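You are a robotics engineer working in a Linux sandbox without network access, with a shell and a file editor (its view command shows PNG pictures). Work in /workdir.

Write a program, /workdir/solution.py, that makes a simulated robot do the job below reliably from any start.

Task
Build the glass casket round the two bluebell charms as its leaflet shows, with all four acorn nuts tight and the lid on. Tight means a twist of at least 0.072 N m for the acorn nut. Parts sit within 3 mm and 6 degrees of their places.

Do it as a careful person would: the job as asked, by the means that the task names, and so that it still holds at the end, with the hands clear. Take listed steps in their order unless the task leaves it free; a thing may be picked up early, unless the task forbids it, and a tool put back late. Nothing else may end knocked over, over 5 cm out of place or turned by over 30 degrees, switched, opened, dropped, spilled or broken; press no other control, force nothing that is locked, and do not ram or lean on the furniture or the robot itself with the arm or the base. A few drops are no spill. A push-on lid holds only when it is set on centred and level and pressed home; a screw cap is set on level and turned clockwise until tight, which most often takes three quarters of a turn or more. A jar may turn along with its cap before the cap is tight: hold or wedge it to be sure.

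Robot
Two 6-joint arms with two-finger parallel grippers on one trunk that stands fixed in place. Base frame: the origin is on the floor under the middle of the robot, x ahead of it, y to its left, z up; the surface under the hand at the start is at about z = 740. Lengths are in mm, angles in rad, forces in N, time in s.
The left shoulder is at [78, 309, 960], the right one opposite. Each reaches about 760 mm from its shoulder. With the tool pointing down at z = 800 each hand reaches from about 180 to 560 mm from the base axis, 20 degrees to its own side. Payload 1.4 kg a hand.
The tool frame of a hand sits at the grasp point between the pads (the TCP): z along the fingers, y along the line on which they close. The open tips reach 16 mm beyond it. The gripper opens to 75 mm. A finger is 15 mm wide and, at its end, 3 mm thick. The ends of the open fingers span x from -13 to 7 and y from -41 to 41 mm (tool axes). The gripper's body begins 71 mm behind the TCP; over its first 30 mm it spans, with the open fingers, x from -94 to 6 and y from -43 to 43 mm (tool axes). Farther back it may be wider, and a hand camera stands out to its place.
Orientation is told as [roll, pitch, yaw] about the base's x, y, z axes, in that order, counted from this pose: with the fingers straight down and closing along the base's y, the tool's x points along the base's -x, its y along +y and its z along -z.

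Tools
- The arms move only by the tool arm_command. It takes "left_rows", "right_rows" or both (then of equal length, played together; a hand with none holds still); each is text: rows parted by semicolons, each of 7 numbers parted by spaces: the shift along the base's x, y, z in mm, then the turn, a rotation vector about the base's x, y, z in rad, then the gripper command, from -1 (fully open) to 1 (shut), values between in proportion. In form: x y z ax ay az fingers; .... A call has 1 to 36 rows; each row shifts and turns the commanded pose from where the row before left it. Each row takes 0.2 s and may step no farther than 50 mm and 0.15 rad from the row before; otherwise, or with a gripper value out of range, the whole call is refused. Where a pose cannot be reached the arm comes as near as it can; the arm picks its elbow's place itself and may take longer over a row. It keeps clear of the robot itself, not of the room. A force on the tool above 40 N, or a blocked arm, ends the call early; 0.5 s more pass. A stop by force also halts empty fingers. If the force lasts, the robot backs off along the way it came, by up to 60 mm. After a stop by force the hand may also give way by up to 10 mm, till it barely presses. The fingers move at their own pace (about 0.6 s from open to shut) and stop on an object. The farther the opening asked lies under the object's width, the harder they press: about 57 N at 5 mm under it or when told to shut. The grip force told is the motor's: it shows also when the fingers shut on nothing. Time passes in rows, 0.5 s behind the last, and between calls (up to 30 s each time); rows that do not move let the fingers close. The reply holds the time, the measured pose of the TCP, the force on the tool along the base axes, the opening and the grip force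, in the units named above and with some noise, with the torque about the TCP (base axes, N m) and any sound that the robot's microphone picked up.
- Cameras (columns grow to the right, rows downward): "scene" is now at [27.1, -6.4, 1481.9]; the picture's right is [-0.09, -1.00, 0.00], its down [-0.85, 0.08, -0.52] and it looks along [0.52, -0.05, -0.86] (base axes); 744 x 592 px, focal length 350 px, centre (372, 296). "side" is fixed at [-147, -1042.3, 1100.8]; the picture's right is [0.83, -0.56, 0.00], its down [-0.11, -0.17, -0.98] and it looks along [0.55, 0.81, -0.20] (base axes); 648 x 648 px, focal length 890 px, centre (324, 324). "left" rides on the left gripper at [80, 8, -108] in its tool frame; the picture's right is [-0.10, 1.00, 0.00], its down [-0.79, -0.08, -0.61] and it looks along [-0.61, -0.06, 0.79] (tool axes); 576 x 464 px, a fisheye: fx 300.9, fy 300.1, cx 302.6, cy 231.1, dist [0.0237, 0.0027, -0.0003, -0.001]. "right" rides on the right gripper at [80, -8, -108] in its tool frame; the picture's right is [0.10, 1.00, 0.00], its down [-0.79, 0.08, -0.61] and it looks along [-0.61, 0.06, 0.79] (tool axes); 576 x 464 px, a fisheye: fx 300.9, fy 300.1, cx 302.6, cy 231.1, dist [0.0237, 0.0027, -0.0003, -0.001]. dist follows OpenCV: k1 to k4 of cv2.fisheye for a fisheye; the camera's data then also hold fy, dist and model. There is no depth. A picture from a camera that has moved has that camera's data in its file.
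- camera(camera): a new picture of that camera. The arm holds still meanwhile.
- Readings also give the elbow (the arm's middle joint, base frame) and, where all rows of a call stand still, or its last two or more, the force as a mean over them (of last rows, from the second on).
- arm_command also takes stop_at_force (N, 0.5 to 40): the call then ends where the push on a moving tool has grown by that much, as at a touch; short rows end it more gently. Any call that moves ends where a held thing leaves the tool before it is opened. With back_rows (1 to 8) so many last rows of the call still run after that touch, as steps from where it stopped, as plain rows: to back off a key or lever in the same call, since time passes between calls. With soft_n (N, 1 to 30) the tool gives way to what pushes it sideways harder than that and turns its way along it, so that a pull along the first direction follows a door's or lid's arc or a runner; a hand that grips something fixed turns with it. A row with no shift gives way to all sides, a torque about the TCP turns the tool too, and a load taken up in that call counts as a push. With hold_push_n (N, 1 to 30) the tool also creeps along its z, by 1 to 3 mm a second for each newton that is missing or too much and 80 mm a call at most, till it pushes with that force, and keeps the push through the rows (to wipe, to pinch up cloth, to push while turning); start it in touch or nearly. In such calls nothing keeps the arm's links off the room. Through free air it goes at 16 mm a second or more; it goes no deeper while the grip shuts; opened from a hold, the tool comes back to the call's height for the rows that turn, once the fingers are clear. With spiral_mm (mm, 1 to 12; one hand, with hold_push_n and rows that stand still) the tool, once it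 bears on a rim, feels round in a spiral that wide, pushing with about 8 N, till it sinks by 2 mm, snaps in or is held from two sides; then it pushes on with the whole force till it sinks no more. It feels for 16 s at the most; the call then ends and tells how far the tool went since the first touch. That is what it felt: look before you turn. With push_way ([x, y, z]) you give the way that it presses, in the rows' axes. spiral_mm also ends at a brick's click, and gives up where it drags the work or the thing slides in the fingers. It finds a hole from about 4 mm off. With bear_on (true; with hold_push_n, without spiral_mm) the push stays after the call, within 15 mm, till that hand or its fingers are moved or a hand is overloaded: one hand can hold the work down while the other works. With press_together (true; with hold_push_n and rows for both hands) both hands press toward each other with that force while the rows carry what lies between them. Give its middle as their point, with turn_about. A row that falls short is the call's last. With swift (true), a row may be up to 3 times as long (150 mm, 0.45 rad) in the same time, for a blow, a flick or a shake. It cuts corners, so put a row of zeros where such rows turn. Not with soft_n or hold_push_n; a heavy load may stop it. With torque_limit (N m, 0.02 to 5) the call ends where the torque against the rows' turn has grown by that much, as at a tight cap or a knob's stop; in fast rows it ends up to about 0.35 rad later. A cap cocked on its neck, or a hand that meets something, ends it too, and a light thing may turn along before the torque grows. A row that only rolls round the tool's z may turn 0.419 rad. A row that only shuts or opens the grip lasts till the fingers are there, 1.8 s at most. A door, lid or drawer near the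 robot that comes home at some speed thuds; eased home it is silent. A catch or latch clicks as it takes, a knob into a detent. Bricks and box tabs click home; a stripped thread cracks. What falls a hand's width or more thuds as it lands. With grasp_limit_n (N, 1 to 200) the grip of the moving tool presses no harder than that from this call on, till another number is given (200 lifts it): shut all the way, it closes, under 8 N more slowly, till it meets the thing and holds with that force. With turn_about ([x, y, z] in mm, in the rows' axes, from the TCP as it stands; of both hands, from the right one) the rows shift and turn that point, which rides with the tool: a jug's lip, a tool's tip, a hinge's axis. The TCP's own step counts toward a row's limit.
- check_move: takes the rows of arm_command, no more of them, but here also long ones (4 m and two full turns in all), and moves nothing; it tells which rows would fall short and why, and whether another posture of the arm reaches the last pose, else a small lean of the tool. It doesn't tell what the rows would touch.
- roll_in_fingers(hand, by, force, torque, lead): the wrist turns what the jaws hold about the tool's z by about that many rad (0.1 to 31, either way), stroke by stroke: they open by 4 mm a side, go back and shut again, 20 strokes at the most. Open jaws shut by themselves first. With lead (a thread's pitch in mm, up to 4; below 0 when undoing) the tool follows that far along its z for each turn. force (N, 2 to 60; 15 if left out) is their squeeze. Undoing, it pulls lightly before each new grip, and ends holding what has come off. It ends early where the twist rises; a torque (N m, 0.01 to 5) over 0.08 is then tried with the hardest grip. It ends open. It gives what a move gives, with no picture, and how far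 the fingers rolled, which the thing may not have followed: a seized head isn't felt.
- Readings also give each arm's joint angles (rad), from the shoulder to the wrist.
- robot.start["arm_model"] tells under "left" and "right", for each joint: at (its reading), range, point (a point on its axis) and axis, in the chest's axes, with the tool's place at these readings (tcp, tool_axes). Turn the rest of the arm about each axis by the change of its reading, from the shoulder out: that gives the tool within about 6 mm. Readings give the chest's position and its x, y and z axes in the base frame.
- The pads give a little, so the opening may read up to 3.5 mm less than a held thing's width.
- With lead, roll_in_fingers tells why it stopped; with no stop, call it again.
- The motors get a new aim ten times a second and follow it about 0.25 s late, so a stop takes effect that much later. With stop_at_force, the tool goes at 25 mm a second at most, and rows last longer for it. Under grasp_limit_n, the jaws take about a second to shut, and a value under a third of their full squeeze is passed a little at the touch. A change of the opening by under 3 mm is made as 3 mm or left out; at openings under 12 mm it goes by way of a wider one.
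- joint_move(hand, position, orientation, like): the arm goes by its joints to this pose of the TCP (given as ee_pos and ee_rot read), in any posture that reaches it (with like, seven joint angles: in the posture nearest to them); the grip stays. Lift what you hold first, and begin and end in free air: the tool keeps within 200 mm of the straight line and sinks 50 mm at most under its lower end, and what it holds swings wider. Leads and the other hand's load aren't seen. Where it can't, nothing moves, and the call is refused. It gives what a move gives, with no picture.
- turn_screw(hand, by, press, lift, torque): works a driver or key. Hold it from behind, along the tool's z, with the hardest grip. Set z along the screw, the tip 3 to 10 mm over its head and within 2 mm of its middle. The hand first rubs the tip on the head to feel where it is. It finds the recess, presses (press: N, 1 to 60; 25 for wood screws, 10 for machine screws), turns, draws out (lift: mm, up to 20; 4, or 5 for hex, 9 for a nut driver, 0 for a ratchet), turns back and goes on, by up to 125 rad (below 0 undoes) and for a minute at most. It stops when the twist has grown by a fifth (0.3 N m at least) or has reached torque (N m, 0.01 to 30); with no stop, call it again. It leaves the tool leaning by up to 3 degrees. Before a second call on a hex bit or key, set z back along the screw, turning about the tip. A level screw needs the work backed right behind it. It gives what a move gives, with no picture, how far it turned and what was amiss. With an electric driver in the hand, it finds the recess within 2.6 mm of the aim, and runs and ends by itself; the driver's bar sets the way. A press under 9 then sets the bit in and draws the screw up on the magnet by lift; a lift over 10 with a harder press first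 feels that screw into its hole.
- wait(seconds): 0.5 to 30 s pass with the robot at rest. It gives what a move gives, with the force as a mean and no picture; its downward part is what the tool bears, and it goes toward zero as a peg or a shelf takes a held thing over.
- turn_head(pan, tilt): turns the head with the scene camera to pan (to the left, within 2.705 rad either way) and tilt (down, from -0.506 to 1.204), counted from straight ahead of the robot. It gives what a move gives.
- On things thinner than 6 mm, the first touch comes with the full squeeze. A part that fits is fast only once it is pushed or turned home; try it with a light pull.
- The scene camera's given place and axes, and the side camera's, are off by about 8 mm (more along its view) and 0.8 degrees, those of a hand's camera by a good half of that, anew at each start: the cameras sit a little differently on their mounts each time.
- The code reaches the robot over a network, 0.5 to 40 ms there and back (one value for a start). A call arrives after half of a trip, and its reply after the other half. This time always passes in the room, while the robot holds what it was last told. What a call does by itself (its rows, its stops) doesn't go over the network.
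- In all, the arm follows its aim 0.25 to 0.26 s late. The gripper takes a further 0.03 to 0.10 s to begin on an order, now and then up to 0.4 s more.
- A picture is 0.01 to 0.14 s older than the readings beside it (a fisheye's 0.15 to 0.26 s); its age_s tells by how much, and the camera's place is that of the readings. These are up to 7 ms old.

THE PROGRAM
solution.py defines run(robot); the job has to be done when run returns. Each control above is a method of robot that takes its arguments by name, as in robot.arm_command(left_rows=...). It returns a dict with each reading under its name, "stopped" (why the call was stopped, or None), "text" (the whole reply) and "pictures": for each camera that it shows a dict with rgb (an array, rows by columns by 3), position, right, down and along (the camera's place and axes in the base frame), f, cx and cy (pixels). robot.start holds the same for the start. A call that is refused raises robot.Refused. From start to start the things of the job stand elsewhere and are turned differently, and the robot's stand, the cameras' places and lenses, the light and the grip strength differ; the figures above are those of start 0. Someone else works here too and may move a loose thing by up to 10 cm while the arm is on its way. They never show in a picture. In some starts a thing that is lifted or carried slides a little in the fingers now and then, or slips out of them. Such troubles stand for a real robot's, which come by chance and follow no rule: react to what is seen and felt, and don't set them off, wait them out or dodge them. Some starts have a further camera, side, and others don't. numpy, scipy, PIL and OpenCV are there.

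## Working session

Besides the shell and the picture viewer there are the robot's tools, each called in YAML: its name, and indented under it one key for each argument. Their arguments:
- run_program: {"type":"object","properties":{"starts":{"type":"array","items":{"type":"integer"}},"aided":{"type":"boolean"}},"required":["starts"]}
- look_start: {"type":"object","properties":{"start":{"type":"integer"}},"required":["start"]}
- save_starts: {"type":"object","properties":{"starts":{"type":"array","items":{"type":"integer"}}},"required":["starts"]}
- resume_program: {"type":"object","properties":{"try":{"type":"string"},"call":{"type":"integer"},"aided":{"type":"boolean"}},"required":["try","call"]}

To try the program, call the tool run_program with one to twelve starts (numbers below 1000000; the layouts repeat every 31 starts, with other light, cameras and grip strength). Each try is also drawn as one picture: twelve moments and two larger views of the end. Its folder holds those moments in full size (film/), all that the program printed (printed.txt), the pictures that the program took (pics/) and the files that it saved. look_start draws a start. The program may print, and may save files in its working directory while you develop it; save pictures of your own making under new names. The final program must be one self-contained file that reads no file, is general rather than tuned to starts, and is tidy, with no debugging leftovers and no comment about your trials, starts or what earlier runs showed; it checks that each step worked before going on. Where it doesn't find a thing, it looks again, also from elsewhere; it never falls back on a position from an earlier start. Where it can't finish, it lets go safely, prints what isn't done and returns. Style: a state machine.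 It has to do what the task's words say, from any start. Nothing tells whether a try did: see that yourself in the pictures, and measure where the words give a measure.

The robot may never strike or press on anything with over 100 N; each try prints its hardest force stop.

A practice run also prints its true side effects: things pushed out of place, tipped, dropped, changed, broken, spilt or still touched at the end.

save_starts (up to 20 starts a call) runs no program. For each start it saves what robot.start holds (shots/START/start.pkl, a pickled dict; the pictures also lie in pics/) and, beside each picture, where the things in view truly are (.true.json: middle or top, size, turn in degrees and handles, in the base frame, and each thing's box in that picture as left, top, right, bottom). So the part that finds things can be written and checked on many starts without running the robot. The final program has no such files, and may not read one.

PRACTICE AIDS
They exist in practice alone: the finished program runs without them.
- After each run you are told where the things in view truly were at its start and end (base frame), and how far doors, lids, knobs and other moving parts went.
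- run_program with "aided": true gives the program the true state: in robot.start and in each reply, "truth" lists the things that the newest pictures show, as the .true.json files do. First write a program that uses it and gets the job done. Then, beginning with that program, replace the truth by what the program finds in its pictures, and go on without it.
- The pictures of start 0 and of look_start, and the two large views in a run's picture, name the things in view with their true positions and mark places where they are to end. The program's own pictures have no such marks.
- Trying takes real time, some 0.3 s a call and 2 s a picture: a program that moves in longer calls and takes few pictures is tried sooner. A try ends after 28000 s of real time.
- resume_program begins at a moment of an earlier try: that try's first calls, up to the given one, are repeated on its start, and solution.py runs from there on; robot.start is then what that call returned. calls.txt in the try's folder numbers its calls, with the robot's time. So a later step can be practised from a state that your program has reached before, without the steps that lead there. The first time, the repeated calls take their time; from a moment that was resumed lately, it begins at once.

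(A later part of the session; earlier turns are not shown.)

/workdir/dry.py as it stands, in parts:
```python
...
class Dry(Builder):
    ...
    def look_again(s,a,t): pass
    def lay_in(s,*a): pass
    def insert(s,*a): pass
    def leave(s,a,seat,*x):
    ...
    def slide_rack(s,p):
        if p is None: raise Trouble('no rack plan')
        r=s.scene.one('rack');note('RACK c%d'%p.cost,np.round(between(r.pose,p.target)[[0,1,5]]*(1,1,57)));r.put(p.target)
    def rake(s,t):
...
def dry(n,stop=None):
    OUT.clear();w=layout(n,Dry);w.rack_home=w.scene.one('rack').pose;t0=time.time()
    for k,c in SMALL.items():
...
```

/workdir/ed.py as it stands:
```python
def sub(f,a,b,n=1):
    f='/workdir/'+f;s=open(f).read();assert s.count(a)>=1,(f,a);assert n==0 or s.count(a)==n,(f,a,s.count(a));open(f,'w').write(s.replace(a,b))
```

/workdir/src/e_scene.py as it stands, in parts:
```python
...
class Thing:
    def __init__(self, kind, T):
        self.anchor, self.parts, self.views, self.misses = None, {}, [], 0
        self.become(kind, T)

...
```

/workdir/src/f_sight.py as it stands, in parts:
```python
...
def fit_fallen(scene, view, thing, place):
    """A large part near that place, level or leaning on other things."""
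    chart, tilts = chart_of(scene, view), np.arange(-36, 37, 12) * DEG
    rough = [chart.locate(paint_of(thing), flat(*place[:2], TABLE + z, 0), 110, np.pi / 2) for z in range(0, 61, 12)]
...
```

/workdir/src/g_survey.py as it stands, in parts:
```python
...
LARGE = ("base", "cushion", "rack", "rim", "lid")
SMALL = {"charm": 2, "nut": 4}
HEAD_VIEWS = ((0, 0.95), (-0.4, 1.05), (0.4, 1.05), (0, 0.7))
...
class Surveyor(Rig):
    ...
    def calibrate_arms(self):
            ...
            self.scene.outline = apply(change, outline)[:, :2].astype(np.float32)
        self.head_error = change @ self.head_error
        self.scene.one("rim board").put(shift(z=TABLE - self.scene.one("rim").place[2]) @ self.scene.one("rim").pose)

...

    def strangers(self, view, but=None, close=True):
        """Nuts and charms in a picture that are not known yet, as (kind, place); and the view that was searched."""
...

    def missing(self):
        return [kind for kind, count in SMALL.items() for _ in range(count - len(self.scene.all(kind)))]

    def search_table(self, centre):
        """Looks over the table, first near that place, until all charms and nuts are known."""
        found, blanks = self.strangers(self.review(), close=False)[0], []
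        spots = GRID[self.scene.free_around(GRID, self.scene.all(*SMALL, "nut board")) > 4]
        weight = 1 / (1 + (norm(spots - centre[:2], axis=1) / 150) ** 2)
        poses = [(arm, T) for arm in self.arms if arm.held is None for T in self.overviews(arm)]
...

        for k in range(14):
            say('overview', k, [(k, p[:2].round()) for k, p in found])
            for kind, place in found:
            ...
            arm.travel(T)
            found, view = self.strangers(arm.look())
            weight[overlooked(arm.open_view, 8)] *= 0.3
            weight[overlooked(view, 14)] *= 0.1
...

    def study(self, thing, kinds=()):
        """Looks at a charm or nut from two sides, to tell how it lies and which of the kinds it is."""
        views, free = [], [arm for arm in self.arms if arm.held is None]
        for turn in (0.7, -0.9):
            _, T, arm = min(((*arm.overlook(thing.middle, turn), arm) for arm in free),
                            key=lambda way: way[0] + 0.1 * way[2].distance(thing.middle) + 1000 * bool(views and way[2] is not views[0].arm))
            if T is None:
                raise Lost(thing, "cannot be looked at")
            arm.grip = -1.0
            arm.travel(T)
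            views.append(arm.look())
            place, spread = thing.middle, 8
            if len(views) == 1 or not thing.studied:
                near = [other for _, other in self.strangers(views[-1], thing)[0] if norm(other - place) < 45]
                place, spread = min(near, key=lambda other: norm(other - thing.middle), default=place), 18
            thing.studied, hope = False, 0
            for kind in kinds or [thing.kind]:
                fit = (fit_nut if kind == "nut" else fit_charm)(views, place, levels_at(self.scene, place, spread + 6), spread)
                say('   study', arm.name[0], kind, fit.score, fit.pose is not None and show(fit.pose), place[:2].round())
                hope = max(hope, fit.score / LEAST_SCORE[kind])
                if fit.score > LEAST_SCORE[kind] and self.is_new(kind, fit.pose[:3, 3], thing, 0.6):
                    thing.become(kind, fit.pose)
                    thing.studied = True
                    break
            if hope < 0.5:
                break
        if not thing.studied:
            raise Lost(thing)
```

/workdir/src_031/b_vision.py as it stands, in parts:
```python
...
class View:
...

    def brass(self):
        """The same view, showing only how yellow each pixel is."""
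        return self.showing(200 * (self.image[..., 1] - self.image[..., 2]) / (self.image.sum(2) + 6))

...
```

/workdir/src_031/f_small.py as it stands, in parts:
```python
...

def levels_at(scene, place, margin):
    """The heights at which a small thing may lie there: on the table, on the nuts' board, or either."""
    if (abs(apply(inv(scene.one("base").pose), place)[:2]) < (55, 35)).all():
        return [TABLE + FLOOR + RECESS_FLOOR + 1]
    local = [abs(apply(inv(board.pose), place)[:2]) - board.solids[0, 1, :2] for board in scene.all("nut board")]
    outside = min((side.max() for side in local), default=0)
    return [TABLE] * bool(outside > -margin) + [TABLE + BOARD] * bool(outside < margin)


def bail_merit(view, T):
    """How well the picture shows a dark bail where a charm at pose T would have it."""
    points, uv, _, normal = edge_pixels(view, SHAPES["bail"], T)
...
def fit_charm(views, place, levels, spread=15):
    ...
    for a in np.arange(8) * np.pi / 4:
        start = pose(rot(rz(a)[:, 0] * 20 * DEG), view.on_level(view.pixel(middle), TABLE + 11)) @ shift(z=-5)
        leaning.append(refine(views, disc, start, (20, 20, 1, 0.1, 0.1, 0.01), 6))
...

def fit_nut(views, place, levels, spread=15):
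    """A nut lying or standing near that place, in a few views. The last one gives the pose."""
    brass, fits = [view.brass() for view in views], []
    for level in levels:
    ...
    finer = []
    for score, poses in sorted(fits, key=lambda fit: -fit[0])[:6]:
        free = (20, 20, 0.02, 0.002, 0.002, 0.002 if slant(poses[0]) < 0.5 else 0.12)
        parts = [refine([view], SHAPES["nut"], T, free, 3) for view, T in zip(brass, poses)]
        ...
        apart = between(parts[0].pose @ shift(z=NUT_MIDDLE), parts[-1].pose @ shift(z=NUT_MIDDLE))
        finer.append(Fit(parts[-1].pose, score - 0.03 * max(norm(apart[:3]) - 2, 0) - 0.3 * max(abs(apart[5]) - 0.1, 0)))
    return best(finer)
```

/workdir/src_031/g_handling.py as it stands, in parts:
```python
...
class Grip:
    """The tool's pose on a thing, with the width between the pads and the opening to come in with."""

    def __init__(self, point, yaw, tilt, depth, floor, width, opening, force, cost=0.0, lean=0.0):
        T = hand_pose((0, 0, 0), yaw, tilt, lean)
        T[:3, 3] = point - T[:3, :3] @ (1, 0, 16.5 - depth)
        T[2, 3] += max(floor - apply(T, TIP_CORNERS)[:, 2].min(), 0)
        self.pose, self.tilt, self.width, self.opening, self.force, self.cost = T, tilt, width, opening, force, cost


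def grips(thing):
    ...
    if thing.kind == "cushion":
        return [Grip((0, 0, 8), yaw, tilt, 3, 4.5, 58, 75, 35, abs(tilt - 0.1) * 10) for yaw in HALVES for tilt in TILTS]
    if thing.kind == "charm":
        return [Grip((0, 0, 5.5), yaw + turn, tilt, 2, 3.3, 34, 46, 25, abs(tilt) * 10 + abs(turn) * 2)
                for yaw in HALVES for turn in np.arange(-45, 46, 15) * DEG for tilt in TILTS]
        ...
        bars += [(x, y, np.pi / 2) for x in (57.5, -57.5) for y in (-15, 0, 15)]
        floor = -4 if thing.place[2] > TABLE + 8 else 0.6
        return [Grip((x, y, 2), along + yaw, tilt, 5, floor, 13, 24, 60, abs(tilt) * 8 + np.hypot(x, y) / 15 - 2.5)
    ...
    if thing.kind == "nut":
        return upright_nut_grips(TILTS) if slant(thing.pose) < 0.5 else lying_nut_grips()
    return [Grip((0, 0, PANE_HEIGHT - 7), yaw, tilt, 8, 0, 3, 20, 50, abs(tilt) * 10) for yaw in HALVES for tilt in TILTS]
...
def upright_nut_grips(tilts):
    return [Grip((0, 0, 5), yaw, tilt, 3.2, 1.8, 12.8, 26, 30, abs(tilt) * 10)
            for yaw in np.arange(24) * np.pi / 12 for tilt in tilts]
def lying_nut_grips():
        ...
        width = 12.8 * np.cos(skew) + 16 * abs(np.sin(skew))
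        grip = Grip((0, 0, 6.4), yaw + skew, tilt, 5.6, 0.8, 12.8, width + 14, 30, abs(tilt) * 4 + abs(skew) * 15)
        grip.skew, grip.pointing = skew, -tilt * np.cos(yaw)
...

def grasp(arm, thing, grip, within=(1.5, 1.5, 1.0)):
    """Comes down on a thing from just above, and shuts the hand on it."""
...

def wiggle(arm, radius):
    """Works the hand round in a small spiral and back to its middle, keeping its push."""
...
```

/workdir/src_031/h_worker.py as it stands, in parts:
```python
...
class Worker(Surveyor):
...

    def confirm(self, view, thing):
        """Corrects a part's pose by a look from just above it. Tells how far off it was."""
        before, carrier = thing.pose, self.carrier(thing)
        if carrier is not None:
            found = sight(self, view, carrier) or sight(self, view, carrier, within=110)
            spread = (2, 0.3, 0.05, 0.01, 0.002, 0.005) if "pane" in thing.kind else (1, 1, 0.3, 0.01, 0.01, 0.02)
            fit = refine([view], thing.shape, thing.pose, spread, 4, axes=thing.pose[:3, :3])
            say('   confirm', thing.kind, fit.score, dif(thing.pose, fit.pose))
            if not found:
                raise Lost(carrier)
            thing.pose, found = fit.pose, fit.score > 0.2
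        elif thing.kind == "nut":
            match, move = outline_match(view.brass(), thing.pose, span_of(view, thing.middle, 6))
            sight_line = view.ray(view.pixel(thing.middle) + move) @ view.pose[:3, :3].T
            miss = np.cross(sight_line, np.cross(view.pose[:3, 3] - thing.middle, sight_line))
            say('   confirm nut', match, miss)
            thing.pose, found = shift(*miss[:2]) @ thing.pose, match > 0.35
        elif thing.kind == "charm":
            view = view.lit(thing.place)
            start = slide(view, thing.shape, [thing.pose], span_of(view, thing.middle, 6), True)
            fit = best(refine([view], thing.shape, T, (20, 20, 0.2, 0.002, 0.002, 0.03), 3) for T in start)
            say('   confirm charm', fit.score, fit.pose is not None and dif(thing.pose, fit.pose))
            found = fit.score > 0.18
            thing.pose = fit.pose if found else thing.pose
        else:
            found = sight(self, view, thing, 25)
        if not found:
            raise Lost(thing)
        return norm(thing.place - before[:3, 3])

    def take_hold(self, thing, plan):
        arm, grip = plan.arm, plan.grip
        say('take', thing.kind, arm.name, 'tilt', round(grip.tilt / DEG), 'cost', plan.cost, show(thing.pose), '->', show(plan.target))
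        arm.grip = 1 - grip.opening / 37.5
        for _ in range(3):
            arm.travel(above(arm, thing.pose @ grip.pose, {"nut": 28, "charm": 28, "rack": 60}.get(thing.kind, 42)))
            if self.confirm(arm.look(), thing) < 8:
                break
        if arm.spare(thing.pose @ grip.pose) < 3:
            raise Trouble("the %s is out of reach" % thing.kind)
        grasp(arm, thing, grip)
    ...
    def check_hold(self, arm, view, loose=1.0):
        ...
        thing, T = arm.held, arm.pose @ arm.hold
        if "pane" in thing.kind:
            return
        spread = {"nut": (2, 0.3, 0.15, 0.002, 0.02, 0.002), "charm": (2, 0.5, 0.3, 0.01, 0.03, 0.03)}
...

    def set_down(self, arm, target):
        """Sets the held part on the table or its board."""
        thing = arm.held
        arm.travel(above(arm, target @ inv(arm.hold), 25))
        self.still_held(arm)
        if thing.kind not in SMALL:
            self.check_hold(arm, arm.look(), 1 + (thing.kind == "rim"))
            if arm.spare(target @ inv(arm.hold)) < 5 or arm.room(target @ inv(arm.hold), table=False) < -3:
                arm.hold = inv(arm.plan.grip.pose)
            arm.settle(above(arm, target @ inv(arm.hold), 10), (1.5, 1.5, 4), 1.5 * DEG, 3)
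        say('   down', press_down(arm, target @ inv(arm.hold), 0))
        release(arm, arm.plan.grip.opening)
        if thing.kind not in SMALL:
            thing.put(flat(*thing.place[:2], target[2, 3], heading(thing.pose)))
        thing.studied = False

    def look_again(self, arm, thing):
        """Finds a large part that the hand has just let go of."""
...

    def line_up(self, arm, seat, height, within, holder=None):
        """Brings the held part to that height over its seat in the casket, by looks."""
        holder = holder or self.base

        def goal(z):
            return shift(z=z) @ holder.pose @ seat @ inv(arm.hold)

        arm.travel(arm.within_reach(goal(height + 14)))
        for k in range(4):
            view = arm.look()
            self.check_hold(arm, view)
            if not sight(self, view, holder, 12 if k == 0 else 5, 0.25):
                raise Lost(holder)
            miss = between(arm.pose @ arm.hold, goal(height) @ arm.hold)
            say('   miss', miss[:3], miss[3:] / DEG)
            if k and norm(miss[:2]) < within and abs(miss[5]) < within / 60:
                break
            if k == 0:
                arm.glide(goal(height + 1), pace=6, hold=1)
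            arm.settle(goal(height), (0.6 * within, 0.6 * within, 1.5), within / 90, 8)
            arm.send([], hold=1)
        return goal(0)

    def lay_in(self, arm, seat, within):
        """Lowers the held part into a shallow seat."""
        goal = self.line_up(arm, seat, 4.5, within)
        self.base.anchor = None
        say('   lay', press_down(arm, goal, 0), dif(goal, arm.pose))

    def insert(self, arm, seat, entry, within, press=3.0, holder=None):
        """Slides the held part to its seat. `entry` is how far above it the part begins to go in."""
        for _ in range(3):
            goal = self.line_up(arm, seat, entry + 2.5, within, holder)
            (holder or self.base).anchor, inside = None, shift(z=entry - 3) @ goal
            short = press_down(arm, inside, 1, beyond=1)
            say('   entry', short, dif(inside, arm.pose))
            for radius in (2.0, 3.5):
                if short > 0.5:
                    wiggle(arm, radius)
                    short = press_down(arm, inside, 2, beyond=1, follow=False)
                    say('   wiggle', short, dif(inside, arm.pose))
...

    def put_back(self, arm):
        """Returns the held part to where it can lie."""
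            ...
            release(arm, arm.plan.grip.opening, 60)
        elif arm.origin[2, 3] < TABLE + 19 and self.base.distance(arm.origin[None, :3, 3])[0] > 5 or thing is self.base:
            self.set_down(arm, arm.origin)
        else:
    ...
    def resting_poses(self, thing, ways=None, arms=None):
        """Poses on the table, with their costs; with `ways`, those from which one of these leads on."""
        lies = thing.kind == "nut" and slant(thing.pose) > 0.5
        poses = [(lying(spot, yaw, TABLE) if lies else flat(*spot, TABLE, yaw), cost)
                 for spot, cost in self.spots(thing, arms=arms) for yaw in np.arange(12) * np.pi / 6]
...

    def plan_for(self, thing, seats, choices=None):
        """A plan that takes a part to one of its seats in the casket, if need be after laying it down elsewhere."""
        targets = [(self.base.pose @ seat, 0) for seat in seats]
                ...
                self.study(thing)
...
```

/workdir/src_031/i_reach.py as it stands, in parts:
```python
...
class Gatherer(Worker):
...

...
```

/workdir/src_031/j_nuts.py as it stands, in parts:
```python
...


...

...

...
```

```bash
cd /workdir; cat > /tmp/e1.py <<'E'
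from ed import sub
import re
def rep(f,a,b,new):
    s=open('/workdir/src/'+f).read();i=s.index(a);j=s.index(b,i) if b else len(s);open('/workdir/src/'+f,'w').write(s[:i]+new+s[j:])
def su(f,a,b):
    s=open('/workdir/src/'+f).read();assert s.count(a)==1,(f,a,s.count(a));open('/workdir/src/'+f,'w').write(s.replace(a,b))
E
cat ed.py; cp /tmp/e1.py ed.py; sed -i '1d' ed.py; cat > /tmp/w1.py <<'E'
import sys; sys.path.insert(0,'/workdir')
from ed import *
f='g_handling.py'
su(f,'''    """The tool's pose on a thing, with the width between the pads and the opening to come in with."""
''','''    """The tool's pose on a thing, with the width between the pads and the opening to come in with.

    The fingertips go no lower than `floor`; at 0, they feel for what the thing lies on.
    """
''')
su(f,'''        self.pose, self.tilt, self.width, self.opening, self.force, self.cost = T, tilt, width, opening, force, cost
''','''        self.pose, self.tilt, self.width, self.opening, self.force, self.cost = T, tilt, width, opening, force, cost
        self.feels = apply(T, TIP_CORNERS)[:, 2].min() < 0.01 and floor == 0
''')
su(f,"Grip((0, 0, 8), yaw, tilt, 3, 4.5, 58, 75, 35,","Grip((0, 0, 6), yaw, tilt, 4, 2, 58, 75, 35,")
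su(f,"Grip((0, 0, 5.5), yaw + turn, tilt, 2, 3.3, 34, 46, 25,","Grip((0, 0, 3), yaw + turn, tilt, 4.5, 0, 34, 46, 25,")
su(f,"floor = -4 if thing.place[2] > TABLE + 8 else 0.6","floor = -4 if thing.place[2] > TABLE + 8 else 0")
su(f,"Grip((0, 0, 5), yaw, tilt, 3.2, 1.8, 12.8, 26, 30,","Grip((0, 0, 4), yaw, tilt, 5.5, 0, 12.8, 26, 30,")
su(f,"Grip((0, 0, 6.4), yaw + skew, tilt, 5.6, 0.8, 12.8,","Grip((0, 0, 6.4), yaw + skew, tilt, 7, 0, 12.8,")
rep(f,'def grasp(','def wiggle','''def grasp(arm, thing, grip):
    """Comes down on a thing from just above, and shuts the hand on it."""
    goal, high = thing.pose @ grip.pose, 0.0
    if arm.glide(shift(z=4) @ goal, hold=1):
        raise Trouble("the hand met something over the " + thing.kind)
    if grip.feels and (thing.kind == "nut" or slant(thing.pose) < 3 * DEG):
        arm.settle(shift(z=2.5) @ goal, (1.2, 1.2, 2.5), 1.0 * DEG, 4)
        high = press_down(arm, goal, 0, beyond=4)
        say('   touch', high, dif(goal, arm.pose))
        if high > 3.5:
            raise Trouble("the fingers came down on the " + thing.kind)
    else:
        arm.settle(goal, (1.5, 1.5, 1.0), 1.0 * DEG, 5)
        arm.relax()
    gap = arm.shut(grip.force)
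    if not max(grip.width - 5, 1) < gap < grip.opening - 6:
        release(arm, grip.opening)
        raise Lost(thing, "was missed by the fingers")
    lowest = arm.pose[2, 3] - goal[2, 3] if high else 0
    hold = inv(arm.pose) @ shift(z=lowest) @ thing.pose
    hold[1, 3] -= apply(hold, grip.pose[:3, 3])[1]
    arm.held, arm.hold, arm.least_gap, thing.anchor = thing, hold, 0.55 * gap, None


def release(arm, opening, rise=45):
    arm.held = None
    arm.open_to(opening)
    arm.rise(rise, 15)


def press_down(arm, goal, press=3.0, beyond=8.0, follow=True):
    """Lowers the hand until it bears on something or is beyond the goal. Tells how far above the goal it ends."""
    if arm.pose[2, 3] - goal[2, 3] > 9:
        arm.glide(shift(z=4) @ goal, pace=6, hold=1)
    heights = [np.inf, arm.pose[2, 3]]
    for _ in range(14 + int(press / 2)):
        move = (goal[:3, 3] - arm.pose[:3, 3]) * (follow and arm.push < 4)
        stopped = arm.nudge((*np.clip(move[:2], -0.7, 0.7), -2.5), hold=1)
        heights.append(arm.pose[2, 3])
        bears = arm.push > 7.5 + press and heights[-3] - heights[-1] < 1.6
        if stopped or bears or heights[-1] < goal[2, 3] - beyond:
            break
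    return heights[-1] - goal[2, 3]


''')
su(f,'''    lowest = arm.pose[2, 3] - goal[2, 3] if high else 0
    hold = inv(arm.pose) @ shift(z=lowest) @ thing.pose
''','''    hold = inv(arm.pose) @ shift(z=(arm.pose[2, 3] - goal[2, 3]) * touches) @ thing.pose
''')
su(f,'''    goal, high = thing.pose @ grip.pose, 0.0
''','''    goal, touches = thing.pose @ grip.pose, grip.feels and (thing.kind == "nut" or slant(thing.pose) < 3 * DEG)
''')
su(f,'''    if grip.feels and (thing.kind == "nut" or slant(thing.pose) < 3 * DEG):
''','''    if touches:
''')

f='f_small.py'
rep(f,'def levels_at','def bail_merit','''def levels_at(scene, place, margin):
    """The heights at which a small thing may lie within that margin of a place, lowest first."""
    tops = [(TABLE, -np.inf)]
    for thing in scene.all(*PLATES):
        corner = thing.solids[0, 1] - (0, 0, 1.5 * (thing.kind == "cushion"))
        tops.append((thing.place[2] + corner[2], (abs(apply(inv(thing.pose), place)[:2]) - corner[:2]).max()))
    floor = max(top for top, outside in tops if outside < -margin)
    return sorted(top for top, outside in tops if outside < margin and top >= floor)


''')
su(f,"view.on_level(view.pixel(middle), TABLE + 11))","view.on_level(view.pixel(middle), levels[0] + 11))")
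su(f,'''def fit_nut(views, place, levels, spread=15):
    """A nut lying or standing near that place, in a few views. The last one gives the pose."""
''','''def stands(thing):
    return thing.kind == "nut" and slant(thing.pose) < 0.5


def fit_nut(views, place, levels, spread, upright):
    """A nut near that place, in a few views; the last one gives the pose. `upright` tells what to expect."""
''')
su(f,'''        finer.append(Fit(parts[-1].pose, score - 0.03 * max(norm(apart[:3]) - 2, 0) - 0.3 * max(abs(apart[5]) - 0.1, 0)))
''','''        score -= 0.03 * max(norm(apart[:3]) - 2, 0) + 0.3 * max(abs(apart[5]) - 0.1, 0)
        finer.append(Fit(parts[-1].pose, score - 0.1 * ((slant(poses[0]) < 0.5) != upright)))
''')
su(f,'''    for score, poses in sorted(fits, key=lambda fit: -fit[0])[:6]:
''','''    for score, poses in sorted(fits, key=lambda fit: -fit[0] - (upright and slant(fit[1][0]) < 0.5))[:6]:
''')
su('b_vision.py','''    def brass(self):
        """The same view, showing only how yellow each pixel is."""
        return self.showing(200 * (''','''    def brass(self, gain=200):
        """The same view, showing only how yellow each pixel is."""
        return self.showing(gain * (''')
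su('g_handling.py','upright_nut_grips(TILTS) if slant(thing.pose) < 0.5 else','upright_nut_grips(TILTS) if stands(thing) else')

f='g_survey.py'
su(f,'''        self.head_error = change @ self.head_error
''','''        self.head_error, self.calibrated = change @ self.head_error, True
''')
rep(f,'    def strangers','    def missing','''    def strangers(self, view, but=None, close=True, everywhere=False):
        """Nuts and charms in a picture that are not known yet, as (kind, place); and the view that was searched."""
        low = self.scene.all(*SMALL, "nut board")
        chart = chart_of(self.scene, view, [thing for thing in self.scene.things if thing not in low], 3 if close else 1, everywhere)
        for board in self.scene.all("nut board") if close else ():
            fit = refine([chart.view.showing(40 * chart.tints["table"])], board.shape, board.pose, (3, 3, 0.01, 1e-4, 1e-4, 0.01), 4)
            board.pose = fit.pose if fit.score > 0.3 else board.pose
        found = []
        for _, kind, place in chart.small_things(close):
            if everywhere:
                for _ in range(2):
                    place = view.on_level(view.pixel(place), levels_at(self.scene, place, 0)[-1] + 9)
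            room = self.scene.free_around(place[None], low + self.scene.all(*PLATES, *PANES) * everywhere)[0]
            if abs(place[1]) < 560 and room > 1 and self.is_new(kind, place, but):
                found.append((kind, place))
        return found, chart.view

''')
su(f,'''SMALL = {''','''PANES = ("long pane", "short pane")
SMALL = {''')
su(f,'''        spots = GRID[self.scene.free_around(GRID, self.scene.all(*SMALL, "nut board")) > 4]
''','''        spots = GRID[self.scene.free_around(GRID, self.scene.all(*SMALL, *PLATES, *PANES)) > 4]
''')
su(f,"        for k in range(14):\n            say('overview'","        for k in range(16):\n            say('overview'")
su(f,"            found, view = self.strangers(arm.look())\n","            found, view = self.strangers(arm.look(), everywhere=dropped or k > 3)\n")
su(f,"def search_table(self, centre):","def search_table(self, centre, dropped=False):")
rep(f,'    def study',None,'''    def study(self, thing, kinds=()):
        """Looks at a charm or nut from two sides, to tell how it lies and which of the kinds it is."""
        views, free, upright = [], [arm for arm in self.arms if arm.held is None], stands(thing) and not kinds
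        for turn in (0.7, -0.9):
            _, T, arm = min(((*arm.overlook(thing.middle, turn), arm) for arm in free),
                            key=lambda way: way[0] + 0.1 * way[2].distance(thing.middle) + 1000 * bool(views and way[2] is not views[0].arm))
            if T is None:
                raise Lost(thing, "cannot be looked at")
            arm.grip = -1.0
            arm.travel(T)
            views.append(arm.look())
            place, spread = thing.middle, 8
            if len(views) == 1 or not thing.studied:
                near = [other for _, other in self.strangers(views[-1], thing)[0] if norm(other - place) < 45]
                place, spread = min(near, key=lambda other: norm(other - thing.middle), default=place), 18
            thing.studied, hope, levels = False, 0, levels_at(self.scene, place, spread + 6)
            for kind in kinds or [thing.kind]:
                fit = fit_nut(views, place, levels, spread, upright) if kind == "nut" else fit_charm(views, place, levels, spread)
                say('   study', arm.name[0], kind, fit.score, fit.pose is not None and show(fit.pose), place[:2].round())
                merit = fit.score / LEAST_SCORE[kind] / (1 if kinds else 0.85)
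                hope = max(hope, merit)
                if merit > 1 and self.is_new(kind, fit.pose[:3, 3], thing, 0.6):
                    thing.become(kind, fit.pose)
                    thing.studied, thing.views = True, views
                    break
            if hope < 0.5:
                break
        if not thing.studied:
            raise Lost(thing)

    def look_at(self, place, turn, distance=110):
        """A picture of a place by the nearer of the free hands."""
        arm = min(self.arms, key=lambda arm: (arm.held is not None, arm.distance(place)))
        arm.grip = -1.0
        arm.travel(arm.viewpoint(place, turn, distance=distance))
        return arm.look()

    def find_again(self, thing):
        """Seeks a large part that has been moved or has fallen."""
        fallen = []
        for angles, turn in zip(HEAD_VIEWS, (0.3, -0.9, 1.0)):
            self.review(angles, 250)
            view = self.look_at(thing.place + 15 * UP, turn, 130)
            if sight(self, view, thing, 25) or sight(self, view, thing, within=110, turn=np.pi / 2):
                return
            fallen.append(fit_fallen(self.scene, view, thing, thing.place))
            say('   fallen', thing.kind, fallen[-1].score, fallen[-1].pose is not None and show(fallen[-1].pose))
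            if best(fallen).score > 0.5 - 0.08 * len(fallen):
                thing.put(best(fallen).pose)
                return
        raise Lost(thing, "is not found")
''')
su('f_sight.py','tilts = chart_of(scene, view), np.arange(-36, 37, 12) * DEG','tilts = chart_of(scene, view), np.arange(-60, 61, 12) * DEG')

f='h_worker.py'
rep(f,'    def confirm','    def set_down','''    def confirm(self, view, thing):
        """Corrects a part's pose by a look from just above it. Tells how far off it was."""
        before, carrier = thing.pose, self.carrier(thing)
        if carrier is not None:
            if not sight(self, view, carrier) and not sight(self, view, carrier, within=110):
                raise Lost(carrier)
            spread = (2, 0.3, 0.05, 0.01, 0.002, 0.005) if thing.kind in PANES else (1, 1, 0.3, 0.01, 0.01, 0.02)
            fit = refine([view.brass(400) if thing.kind == "charm" else view], thing.shape, thing.pose, spread, 4, axes=thing.pose[:3, :3])
            say('   confirm', thing.kind, fit.score, dif(thing.pose, fit.pose))
            thing.pose, found = fit.pose, fit.score > 0.18
        elif thing.kind == "nut":
            found = self.confirm_nut(view, thing)
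        elif thing.kind == "charm":
            view = view.lit(thing.place)
            starts = slide(view, thing.shape, [thing.pose], span_of(view, thing.middle, 6), True)
            fit = best(refine([view], thing.shape, T, (20, 20, 0.2, 0.002, 0.002, 0.03), 3) for T in starts)
            say('   confirm charm', fit.score, fit.pose is not None and dif(thing.pose, fit.pose))
            found = fit.score > 0.18
            thing.pose = fit.pose if found else thing.pose
        elif rests(thing.kind, thing.pose):
            found = sight(self, view, thing, 25)
        else:
            fit = search(view, thing.shape, thing.pose, 25)
            found = fit.score > 0.25
            thing.put(fit.pose if found else thing.pose)
        if not found:
            raise Lost(thing)
        return norm(thing.place - before[:3, 3])

    def confirm_nut(self, view, nut):
        match, move = outline_match(view.brass(), nut.pose, span_of(view, nut.middle, 6))
        line = view.ray(view.pixel(nut.middle) + move) @ view.pose[:3, :3].T
        miss = np.cross(line, np.cross(view.pose[:3, 3] - nut.middle, line))
        say('   confirm nut', match, miss)
        if match < 0.35:
            return False
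        nut.views = nut.views + [view]
        fit = fit_nut(nut.views, nut.middle, levels_at(self.scene, nut.middle, 6), 7, stands(nut))
        say('   refit nut', fit.score, dif(nut.pose, fit.pose))
        if fit.pose[:3, 2] @ nut.pose[:3, 2] < 0.9:
            nut.pose = fit.pose
            raise Trouble("a nut lies otherwise than it seemed to")
        nut.pose = shift(*miss[:2]) @ nut.pose
        return True

    def take_hold(self, thing, plan):
        arm, grip = plan.arm, plan.grip
        say('take', thing.kind, arm.name, 'tilt', round(grip.tilt / DEG), 'cost', plan.cost, show(thing.pose), '->', show(plan.target))
        arm.grip = 1 - grip.opening / 37.5
        for _ in range(3):
            arm.travel(above(arm, thing.pose @ grip.pose, {"nut": 28, "charm": 28, "rack": 60}.get(thing.kind, 42)))
            if self.confirm(arm.look(), thing) < 8:
                break
        if arm.spare(thing.pose @ grip.pose) < 3:
            raise Trouble("the %s is out of reach" % thing.kind)
        grasp(arm, thing, grip)
        arm.plan, arm.origin = plan, thing.pose
        return arm

    def fetch(self, thing, plan):
        """Picks a part up the way that the plan says, and lifts it clear."""
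        arm, carrier = self.take_hold(thing, plan), self.carrier(thing)
        if carrier is not None:
            seat, carrier.anchor = carrier.parts.pop(thing), None
            if carrier.kind == "rack":
                thing.groove = seat
        if thing.kind == "charm" or stands(thing):
            self.measure_hold(arm)
        arm.rise(30)
        return arm

    def measure_hold(self, arm):
        """Looks where a charm or nut has come to sit between the pads, while its height is still known."""
        arm.send([], hold=1)
        thing, view = arm.held, arm.look()
        T = arm.pose @ arm.hold
        fit = refine([view.brass(400) if thing.kind == "charm" else view], thing.shape, T, (2, 0.3, 0.1, 0.005, 0.005, 0.04), 6,
                     axes=rz(heading(arm.pose @ pose(DOWN))))
        say('   gripped', thing.kind, fit.score, fit.count, dif(arm.hold, inv(arm.pose) @ fit.pose))
        if fit.score > 0.2:
            arm.hold = inv(arm.pose) @ fit.pose

    def check_hold(self, arm, view, loose=1.0):
        """Corrects the pose of the held part, which may have slid down or swung between the pads."""
        thing, T = arm.held, arm.pose @ arm.hold
        if thing.kind in (*PANES, "nut"):
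            return
        spread, axes = np.array((3, 1, 3, 0.03, 0.05, 0.02)) * loose, arm.pose[:3, :3]
        if thing.kind == "charm":
            view, spread, axes = view.brass(400), (0.3, 0.2, 0.5, 0.005, 0.02, 0.01), rz(heading(arm.pose @ pose(DOWN)))
        fit, pads = refine([view], thing.shape, T, spread, 6, axes=axes), arm.pose @ shift(1, 0, 13)
        starts = [shift(z=-drop) @ pads @ pose(ry(swing)) @ inv(pads) @ T
                  for drop in np.arange(0, 9, 1.5) for swing in np.arange(-24, 25, 3) * DEG]
        rival = best(refine([view], thing.shape, start, spread, 6, axes=axes) for start in slide(view, thing.shape, starts, 1)[:8])
        say('   hold', thing.kind, fit.score, fit.count, dif(arm.hold, inv(arm.pose) @ fit.pose), rival.score, rival.pose is not None and dif(fit.pose, rival.pose))
        fit = rival if rival.score > fit.score + 0.05 else fit
        if fit.score > 0.2:
            arm.hold = inv(arm.pose) @ fit.pose

''')
rep(f,'    def set_down','    def look_again','''    def set_down(self, arm, target):
        """Sets the held part on the table or its board."""
        thing = arm.held
        arm.travel(above(arm, target @ inv(arm.hold), 25))
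        if thing.kind not in SMALL:
            self.check_hold(arm, arm.look(), 1 + (thing.kind == "rim"))
            if arm.spare(target @ inv(arm.hold)) < 5 or arm.room(target @ inv(arm.hold), table=False) < -3:
                arm.hold = inv(arm.plan.grip.pose)
            arm.settle(above(arm, target @ inv(arm.hold), 10), (1.5, 1.5, 4), 1.5 * DEG, 3)
        press_down(arm, target @ inv(arm.hold), 0)
        say('   down', dif(target, arm.pose @ arm.hold))
        release(arm, arm.plan.grip.opening)
        if thing.kind != "nut" or stands(thing):
            thing.put(flat(*thing.place[:2], target[2, 3] if thing.kind == "rim" else TABLE, heading(thing.pose)))
        thing.studied = False

''')
rep(f,'    def line_up','    def put_back','''    def line_up(self, arm, seat, height, within, holder=None):
        """Brings the held part to that height over its seat in the casket, by looks. Gives the hand's pose at the seat."""
        holder = holder or self.base

        def goal(z):
            return shift(z=z) @ holder.pose @ seat @ inv(arm.hold)

        arm.travel(arm.within_reach(goal(height + 16)))
        for k in range(6):
            view = arm.look()
            self.check_hold(arm, view)
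            if not sight(self, view, holder, 12 if k == 0 else 5, 0.25):
                raise Lost(holder)
            miss = between(arm.pose @ arm.hold, goal(height) @ arm.hold)
            say('   miss', miss[:3], miss[3:] / DEG)
            if k and norm(miss[:2]) < within * (0.9 + 0.1 * k) and abs(miss[5]) < within / 60 and abs(miss[2]) < 2.5:
                break
            if arm.spare(goal(0)) < 2:
                raise Trouble("the %s has swung too far in the fingers" % arm.held.kind)
            if k == 0:
                arm.glide(goal(height + 1), pace=6, hold=1)
            arm.settle(goal(height), (0.6 * within, 0.6 * within, 1.5), within / 90, 8)
            arm.send([], hold=1)
        holder.anchor = None
        return goal(0)

    def insert(self, arm, seat, entry, within, press=3.0, holder=None):
        """Slides the held part to its seat. `entry` is how far above it the part begins to go in."""
        for attempt in range(3):
            goal = self.line_up(arm, seat, entry + 3 + 3 * attempt, within, holder)
            inside = shift(z=entry - 3) @ goal
            short = press_down(arm, inside, 1, beyond=1)
            say('   entry', short, dif(inside, arm.pose))
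            for radius in (3.5, 5.0):
                if short > 0.5:
                    wiggle(arm, radius)
                    short = press_down(arm, inside, 2, beyond=1, follow=False)
                    say('   wiggle', short, dif(inside, arm.pose))
            if short <= 0.5:
                short = press_down(arm, goal, press)
                say('   end', short, dif(goal, arm.pose))
                if short < max(2, entry / 4):
                    return
            arm.rise(entry + 14 + goal[2, 3] - arm.pose[2, 3], 6)
        raise Trouble("the %s does not go to its seat" % arm.held.kind)

    def inspect(self, arm, thing):
        """From above a part in the casket, and then from the side, looks how it sits. Gives its pose in the casket."""
        arm.send([], hold=1)
        views, roll = [arm.look()], wrap(heading(arm.pose @ pose(DOWN)) - arm.azimuth(thing.place))
        if not sight(self, views[0], self.base, 12, 0.25):
            raise Lost(self.base)
        arm.travel(arm.viewpoint(thing.middle, roll - 1.3 * np.sign(roll), distance=70))
        views.append(arm.look())
        sight(self, views[1], self.base, 12, 0.25)
        for view in views:
            register(view, self.base)
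        if thing.kind in PANES:
            spread, starts = (1, 1, 3, 0.02, 0.02, 0.005), [shift(z=z) @ thing.pose for z in range(0, 46, 3)]
        else:
            views = [view.lit(thing.place) for view in views]
            spread, starts = (3, 3, 2, 0.05, 0.05, 0.08), [thing.pose] + slide(views[0], thing.shape, [thing.pose], 16, True)
        fits = [refine(views, thing.shape, T, spread, 6) for T in starts]
        fit = best(fits) if best(fits).score > fits[0].score + 0.03 else fits[0]
        say('   inspect', thing.kind, fit.score, fit.count, dif(self.base.parts[thing], inv(self.base.pose) @ fit.pose))
        if fit.score < 0.18:
            del self.base.parts[thing]
            raise Lost(thing)
        return inv(self.base.pose) @ fit.pose

''')
su(f,'''        if "pane" in thing.kind:
            rack''','''        if thing.kind in PANES:
            rack''')
su(f,'''        elif arm.origin[2, 3] < TABLE + 19 and self.base.distance(arm.origin[None, :3, 3])[0] > 5 or thing is self.base:
''','''        elif thing is self.base or thing.kind == "rim" and rests("rim", arm.origin):
''')
su(f,'''        lies = thing.kind == "nut" and slant(thing.pose) > 0.5
''','''        lies = thing.kind == "nut" and not stands(thing)
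''')
su(f,'''    def plan_for(self, thing, seats, choices=None):
''','''    def plan_for(self, thing, seats, most_tilt=np.inf):
''')
su(f,'''            chosen = plan(self, thing, targets, choices)
''','''            choices = [grip for grip in grips(thing) if abs(grip.tilt) <= most_tilt]
            chosen = plan(self, thing, targets, choices)
''')
su(f,"choices or grips(thing))))\n","choices)))\n")
su('i_reach.py','''        arm = self.take_hold(rack, chosen)
''','''        arm = self.take_hold(rack, chosen)
        self.rack_home = rack.pose if self.rack_home is None else self.rack_home
''')
su('i_reach.py','''    def free(self, thing):''','''    rack_home = None

    def free(self, thing):''')

f='j_nuts.py'
su(f,'''SPINNING_GRIP, TIGHTENING_GRIP, TIGHT = 11, 40, 0.13
''','''SPINNING_GRIP, TIGHTENING_GRIP, TIGHT = 11, 40, 0.105
FREE_TURNS = 5.7
''')
su(f,"            if slant(nut.pose) < 0.5:\n","            if stands(nut):\n")
rep(f,'    def turn(','    def plan_steadying','''    def turn(self, arm, stud, yaws, height, **options):
        return arm.send([forward(arm.side, arm.motors(self.on_stud(stud, yaw, height))) for yaw in yaws], **options)

    def twist_felt(self, arm):
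        return self.reply[arm.name + "_wrist_torque"][2]

    def held_over(self, arm, stud):
        """Looks where the held nut is, counted from its seat on a stud."""
        arm.send([], hold=1)
        view = arm.look()
        register(view, self.base)
        return (view.pose @ inv(arm.mount) @ arm.hold)[:3, 3] - self.stud_place(stud)

    def start_nut(self, arm, stud):
        """Sets the held nut on its stud and gives it the first stroke. Lets go only where it is seen to be on the stud."""
        nut, yaws = arm.held, self.stroke_range(arm, stud)
        for attempt in range(3):
            seat = inv(self.base.pose) @ self.on_stud(stud, yaws[0]) @ arm.hold
            seat[:3, 3] = (*stud, NUT_SEAT)
            goal = self.line_up(arm, seat, THREAD + 4 + 2 * attempt, 0.5)
            height = THREAD + press_down(arm, shift(z=THREAD) @ goal, 0, beyond=3)
            say('   on stud', height, dif(goal, arm.pose))
            axis = shift(*self.stud_place(stud))
            stroke = [axis @ flat(0, 0, height - 7, yaw - yaws[0]) @ inv(axis) @ goal for yaw in yaws]
            arm.send([forward(arm.side, arm.motors(T)) for T in stroke])
            miss, low = self.held_over(arm, stud), arm.pose
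            arm.rise(4, 4)
            pulled = self.held_over(arm, stud)
            say('   started', miss, 'pulled', pulled - miss, dif(low, arm.pose), arm.push)
            caught = pulled[2] - miss[2] < 1.5
            if norm(miss[:2]) < 2.2 and height > THREAD - 2.5 or caught:
                press_down(arm, low, 0, beyond=1)
                nut.turned, nut.drag, arm.held = yaws[0] - yaws[-1], [], None
                self.base.parts[nut] = flat(*stud, NUT_SEAT, 0)
                self.base.put(self.base.pose)
                self.lift_off(arm, stud, yaws[-1])
                return
            arm.rise(20, 6)
        raise Trouble("a nut does not go on its stud")

    def lift_off(self, arm, stud, yaw):
        arm.grip = 1 - NUT_GRIPS[0].opening / 37.5
        self.turn(arm, stud, [yaw], 1, hold=3)
        self.turn(arm, stud, [yaw], 27, hold=0)

    def regrip(self, arm, nut, stud, yaw, force):
        """From just above a nut on its stud, looks, comes down and shuts the hand on it. Gives the hand's height."""
        view, self.base.anchor = arm.look(), None
        if not sight(self, view, self.base, 12, 0.25) and not sight(self, view, self.base, within=60, turn=0.8):
            raise Lost(self.base)
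        height = max(THREAD - LEAD * nut.turned / (2 * np.pi), 0) * 0.5 + 2.8
        arm.glide(self.on_stud(stud, yaw, height + 2), hold=1)
        arm.settle(self.on_stud(stud, yaw, height), (1.5, 1.5, 1.2), 1.0 * DEG, 3)
        arm.relax()
        if not 9 < arm.shut(force) < 16:
            self.lift_off(arm, stud, yaw)
            raise Lost(nut, "is not on its stud")
        return height

    def run_down(self, nut, stud):
        """Spins a started nut most of the way down, with a grip that slips before the casket would turn along."""
        arm = self.stud_arm(stud)
        yaws = self.stroke_range(arm, stud)
        while nut.turned + yaws[0] - yaws[-1] < 2 * np.pi * FREE_TURNS:
            arm.grip = 1 - NUT_GRIPS[0].opening / 37.5
            arm.travel(self.on_stud(stud, yaws[0], 27))
            height = self.regrip(arm, nut, stud, yaws[0], SPINNING_GRIP)
            self.turn(arm, stud, yaws, height - 7)
            say('   stroke', self.twist_felt(arm), arm.gap, arm.force)
            nut.turned += yaws[0] - yaws[-1]
            nut.drag.append(self.twist_felt(arm))
            self.lift_off(arm, stud, yaws[-1])
            yaws = self.stroke_range(arm, stud)

''')
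su(f,"for z in (-7, 25)) > 10","for z in (-5, 27)) > 10")
su(f,"for z in (0, 25)]))","for z in (2, 27)]))")
su(f,"arm.travel(self.on_stud(stud, yaws[0], 25))\n        arm.busy","arm.travel(self.on_stud(stud, yaws[0], 27))\n        arm.busy")
su(f,"self.turn(arm, stud, yaws[::-1], 25)","self.turn(arm, stud, yaws[::-1], 27)")
su(f,'''        if not sight(self, helper.look(), self.base, 12, 0.25):
            say('   helper sees no base')
''','''        sight(self, helper.look(), self.base, 12, 0.25)
''')
su(f,'''        for _ in range(40):
            height, felt = self.regrip(arm, nut, stud, yaws[0], TIGHTENING_GRIP), []
''','''        drag = []
        for yaw in yaws:
            self.turn(arm, stud, [yaw], 27)
            drag.append(self.twist_felt(arm))
        say('   drag', np.round(drag, 3), np.round(nut.drag, 3))
        tight = TIGHT + max(np.median(drag[1:]), 0.025)
        for _ in range(40):
            self.turn(arm, stud, yaws[::-1], 27)
            height, felt = self.regrip(arm, nut, stud, yaws[0], TIGHTENING_GRIP), []
''')
su(f,'''            self.turn(arm, stud, yaws[::-1], 27)
        raise''','''        raise''')
su(f,"len(felt) > 2 and min(felt[-2:]) > TIGHT","len(felt) > 2 and min(felt[-2:]) > tight")
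su(f,"            if min(felt[-2:]) > TIGHT:","            if min(felt[-2:]) > tight:")
su(f,"press_down(helper, self.base.pose @ bearing, 3, beyond=4)","press_down(helper, self.base.pose @ bearing, 3, beyond=4)")

f='k_builder.py'
su(f,"LID_SEATS = [flat(0, 0, POST_TOP, turn)","LID_SEATS = [flat(0, 0, POST_TOP - 2, turn)")
rep(f,'SETBACKS = 6','    def unseated','''SETBACKS_IN_A_ROW, SETBACKS_IN_ALL, IDLE_STEPS = 10, 45, 40


class Builder(Fastener):
    """The states. Each does one piece of the job, checks it, and names the state that follows."""

    def __init__(self, robot):
        super().__init__(robot)
        self.seated, self.nuts, self.tight = [], {}, set()
        self.lost, self.interrupted = [], None
        self.progress = self.setbacks = self.recent_setbacks = self.idle_steps = 0

    def step(self, state):
        try:
            following = getattr(self, state)()
        except (Trouble, self.robot.Refused) as trouble:
            print("%s: %s" % (state, trouble))
            if isinstance(trouble, Lost) and trouble.thing not in self.lost:
                self.lost.append(trouble.thing)
            if state != "recover":
                self.interrupted = state
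            self.setbacks, self.recent_setbacks = self.setbacks + 1, self.recent_setbacks + 1
            following = "recover"
        self.idle_steps += 1
        if len(self.seated) + len(self.tight) > self.progress:
            self.progress, self.recent_setbacks, self.idle_steps = len(self.seated) + len(self.tight), 0, 0
        stuck = self.recent_setbacks > SETBACKS_IN_A_ROW or self.setbacks > SETBACKS_IN_ALL or self.idle_steps > IDLE_STEPS
        return None if following is None or state == "give_up" else "give_up" if stuck else following

''')
su(f,'''        self.rack_home = self.scene.one("rack").pose
''','')
rep(f,'    def leave(','    def fit_panes','''    def leave(self, arm, seat, opening, within):
        """Lets go of a part in the casket. It counts as seated if it is seen within those bounds (mm across, mm up, tilt, turn)."""
        thing = arm.held
        release(arm, opening, 50)
        self.base.parts[thing] = seat
        self.base.put(self.base.pose)
        found = self.inspect(arm, thing)
        miss = between(seat, found)
        bounds = np.minimum(np.array(within) * (1 + 0.2 * thing.misses), (2.8, 2.8, 5.5, 5.5))
        fits = (np.array([norm(miss[:2]), abs(miss[2]), norm(miss[3:5]) / DEG, abs(miss[5]) / DEG]) < bounds).all()
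        if thing.kind == "charm":
            fits &= abs(apply(found, (BAIL_TIP, 0, 0))[1]) < PANE_FACE + 0.5 + 0.3 * thing.misses
        if not fits or thing.kind in ("cushion", "charm"):
            self.base.parts[thing] = found
            self.base.put(self.base.pose)
        if not fits:
            thing.misses += 1
            raise Trouble("the %s is not in its place" % thing.kind)
        self.seated.append(thing)

    def fit_cushion(self):
        for cushion in self.unseated("cushion"):
            chosen = self.plan_for(cushion, CUSHION_SEATS)
            seat, arm = self.seat_of(chosen), self.fetch(cushion, chosen)
            self.line_up(arm, seat, 3.5, 0.6)
            self.leave(arm, seat, 66, (1.8, 1.5, 2, 2.5))
        return "fit_charms"

    def charm_seats(self):
        """The free recesses. Both bails point the same way across the casket, and keep clear of the panes."""
        cushion, seats = self.base.parts[self.scene.one("cushion")], []
        for x, y, _ in apply(cushion, [(RECESS, 0, 0), (-RECESS, 0, 0)]):
            seats += [flat(x, np.clip(-0.8 * way, y - 0.6, y + 0.6), FLOOR + RECESS_FLOOR, way * np.pi / 2)
                      for way in (1, -1) if way * cushion[1, 3] < 0.6]
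        for taken in (self.base.parts[charm] for charm in self.scene.all("charm") if charm in self.seated):
            seats = [seat for seat in seats if seat[0, 3] * taken[0, 3] < 0 < seat[1, 0] * taken[1, 0]]
        return seats

    def fit_charms(self):
        charms = self.unseated("charm")
        if not charms:
            return "fit_panes"
        charm = min(charms, key=lambda charm: (charm not in self.base.parts, pick_cost(self, charm)))
        chosen = self.plan_for(charm, self.charm_seats(), 21 * DEG)
        seat, arm = self.seat_of(chosen), self.fetch(charm, chosen)
        self.line_up(arm, seat, 3.8, 0.6)
        self.leave(arm, seat, 40, (2, 1.6, 3.5, 4))
        return "fit_charms"

''')
su(f,"FOOTPRINT =","BAIL_TIP, PANE_FACE = 35.2, 35.5\nFOOTPRINT =")
su(f,"self.leave(arm, seat, 12, (2.5, 2.5, 4, 4))","self.leave(arm, seat, 12, (2.4, 2, 4, 4))")
su(f,'''        away = between(self.rack_home, self.scene.one("rack").pose)
''','''        if self.rack_home is None:
            return "gather_nuts"
        away = between(self.rack_home, self.scene.one("rack").pose)
''')
su(f,"self.leave(arm, seat, 24, (2, 2, 2.5, 2))","self.leave(arm, seat, 24, (2, 1.8, 2, 2))")
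rep(f,"            goal = self.line_up(arm, seat, 9, 0.5)",'        return "finish"','''            self.insert(arm, seat, 6, 0.6, 22)
            self.leave(arm, seat, 34, (2, 1.8, 2, 2.5))
''')
rep(f,'    def recover','    def give_up','''    def forget(self, thing):
        """Takes a charm or nut out of the scene, to be sought anew."""
        self.scene.things.remove(thing)
        self.base.parts.pop(thing, None)
        self.nuts = {k: nut for k, nut in self.nuts.items() if nut is not thing}
        self.seated = [other for other in self.seated if other is not thing]

    def find_pane(self, pane):
        """Looks whether a pane has dropped into one of the casket's slots or back into its groove."""
        rack = self.scene.one("rack")
        for holder, seats in ((self.base, SLOTS[pane.kind]), (rack, [pane.groove])):
            holder.parts.pop(pane, None)
            for seat in seats:
                if all(norm((seat - other)[:3, 3]) > 5 for other in holder.parts.values()):
                    T = holder.pose @ seat
                    view = self.look_at(T[:3, 3] + 25 * UP, wrap(heading(T) + np.pi / 2 - self.nearest_arm(T[:3, 3]).azimuth(T[:3, 3]), np.pi), 70)
                    sight(self, view, holder)
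                    fit = best(refine([view], pane.shape, holder.pose @ seat @ shift(x), (6, 0.5, 0.5, 0.05, 0.005, 0.005), axes=T[:3, :3])
                               for x in (range(-18, 19, 6) if holder is rack else [0]))
                    say('   pane', holder.kind, fit.score, dif(T, fit.pose))
                    if fit.score > 0.4:
                        holder.parts[pane] = inv(holder.pose) @ fit.pose
                        return holder.put(holder.pose)
        raise Lost(pane, "is not found")

    def recover(self):
        """Gets the hands free and clear, and finds again what was lost."""
        self.clear_hands()
        near = self.base.place
        while self.lost:
            thing = self.lost[-1]
            if thing.kind in SMALL and thing in self.scene.things:
                self.forget(thing)
                near = thing.middle
            elif thing.kind in PANES:
                self.find_pane(thing)
            elif thing.kind in LARGE:
                self.base.parts.pop(thing, None)
                self.find_again(thing)
            self.lost.pop()
        if self.interrupted != "survey" and self.missing():
            self.search_table(near, self.interrupted != "find_parts")
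        return "fit_nuts" if self.interrupted == "tighten_nuts" else self.interrupted

''')
su('e_scene.py','''        self.anchor, self.parts, self.views, self.misses = None, {}, [], 0
''','''        self.anchor, self.groove, self.parts, self.views, self.misses = None, None, {}, [], 0
''')
su('k_builder.py',"(rack, [pane.groove])):","(rack, [rack.parts.get(pane, pane.groove)])):")
E
python3 /tmp/w1.py && python3 - <<'E'
import re
s=open('/workdir/dry.py').read()
s=s.replace("    def lay_in(s,*a): pass\n","    def line_up(s,*a): pass\n").replace("w.rack_home=w.scene.one('rack').pose;","").replace("r=s.scene.one('rack');note(","r=s.scene.one('rack');s.rack_home=r.pose if s.rack_home is None else s.rack_home;note(")
open('/workdir/dry.py','w').write(s)
E
export OMP_NUM_THREADS=1; time python3 dry.py 0 1 2 3 4 5 6 7
```

```text
def sub(f,a,b,n=1):
    f='/workdir/'+f;s=open(f).read();assert s.count(a)>=1,(f,a);assert n==0 or s.count(a)==n,(f,a,s.count(a));open(f,'w').write(s.replace(a,b))
0 [29s] site (370.0 10.0 740.0 yaw 90.0 slant 0.0) 6.0 cushion:l t5 c3 >(376 168) base:r t14 c2 >(370 10) cushion:l t5 c4 | TROUBLE fit_charms no rake
1 [28s] site (370.0 100.0 740.0 yaw 90.0 slant 0.0) 13.9 cushion:l t5 c3 >(388 264) nut:l t0 c1 >(345 336) base:l t0 c0 >(370 100) cushion:l t5 c4 | TROUBLE fit_charms no rake
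2 [39s] site (340.0 80.0 740.0 yaw 0.0 slant 0.0) 9.0 cushion:r t5 c4 >(328 -516) nut:l t0 c0 >(297 -39) base:l t0 c0 >(340 80) cushion:r t5 c4 | TROUBLE fit_charms no rake
3 [31s] site (370.0 10.0 740.0 yaw 90.0 slant 0.0) 10.2 lid:r t0 c5 >(460 -144) cushion:r t25 c9 >(376 -408) base:l t14 c2 >(370 10) cushion:r t5 c4 | TROUBLE fit_charms no rake
4 [22s] site (410.0 0.0 740.0 yaw 90.0 slant 0.0) 44.9 cushion:r t10 c7 >(424 -408) nut:r t10 c2 >(393 -276) base:l t25 c4 >(410 0) cushion:r t5 c4 | TROUBLE fit_charms no rake
5 [41s] site (330.0 -60.0 740.0 yaw 45.0 slant 0.0) 18.9 lid:r t-14 c9 >(412 -540) nut:r t0 c1 >(297 -204) nut:r t0 c1 >(408 -150) base:r t0 c0 >(330 -60) cushion:l t5 c4 | TROUBLE fit_charms no rake
6 [24s] site (370.0 -10.0 740.0 yaw 90.0 slant 0.0) 8.2 lid:r t0 c5 >(376 -420) base:l t0 c0 >(370 -10) cushion:l t5 c4 | TROUBLE fit_charms no rake
7 [27s] site (370.0 10.0 740.0 yaw 90.0 slant 0.0) 6.0 lid:r t0 c5 >(376 -420) base:l t0 c0 >(370 10) cushion:l t5 c4 | TROUBLE fit_charms no rake
real	2m17.649s
user	4m4.129s
sys	0m0.385s
```

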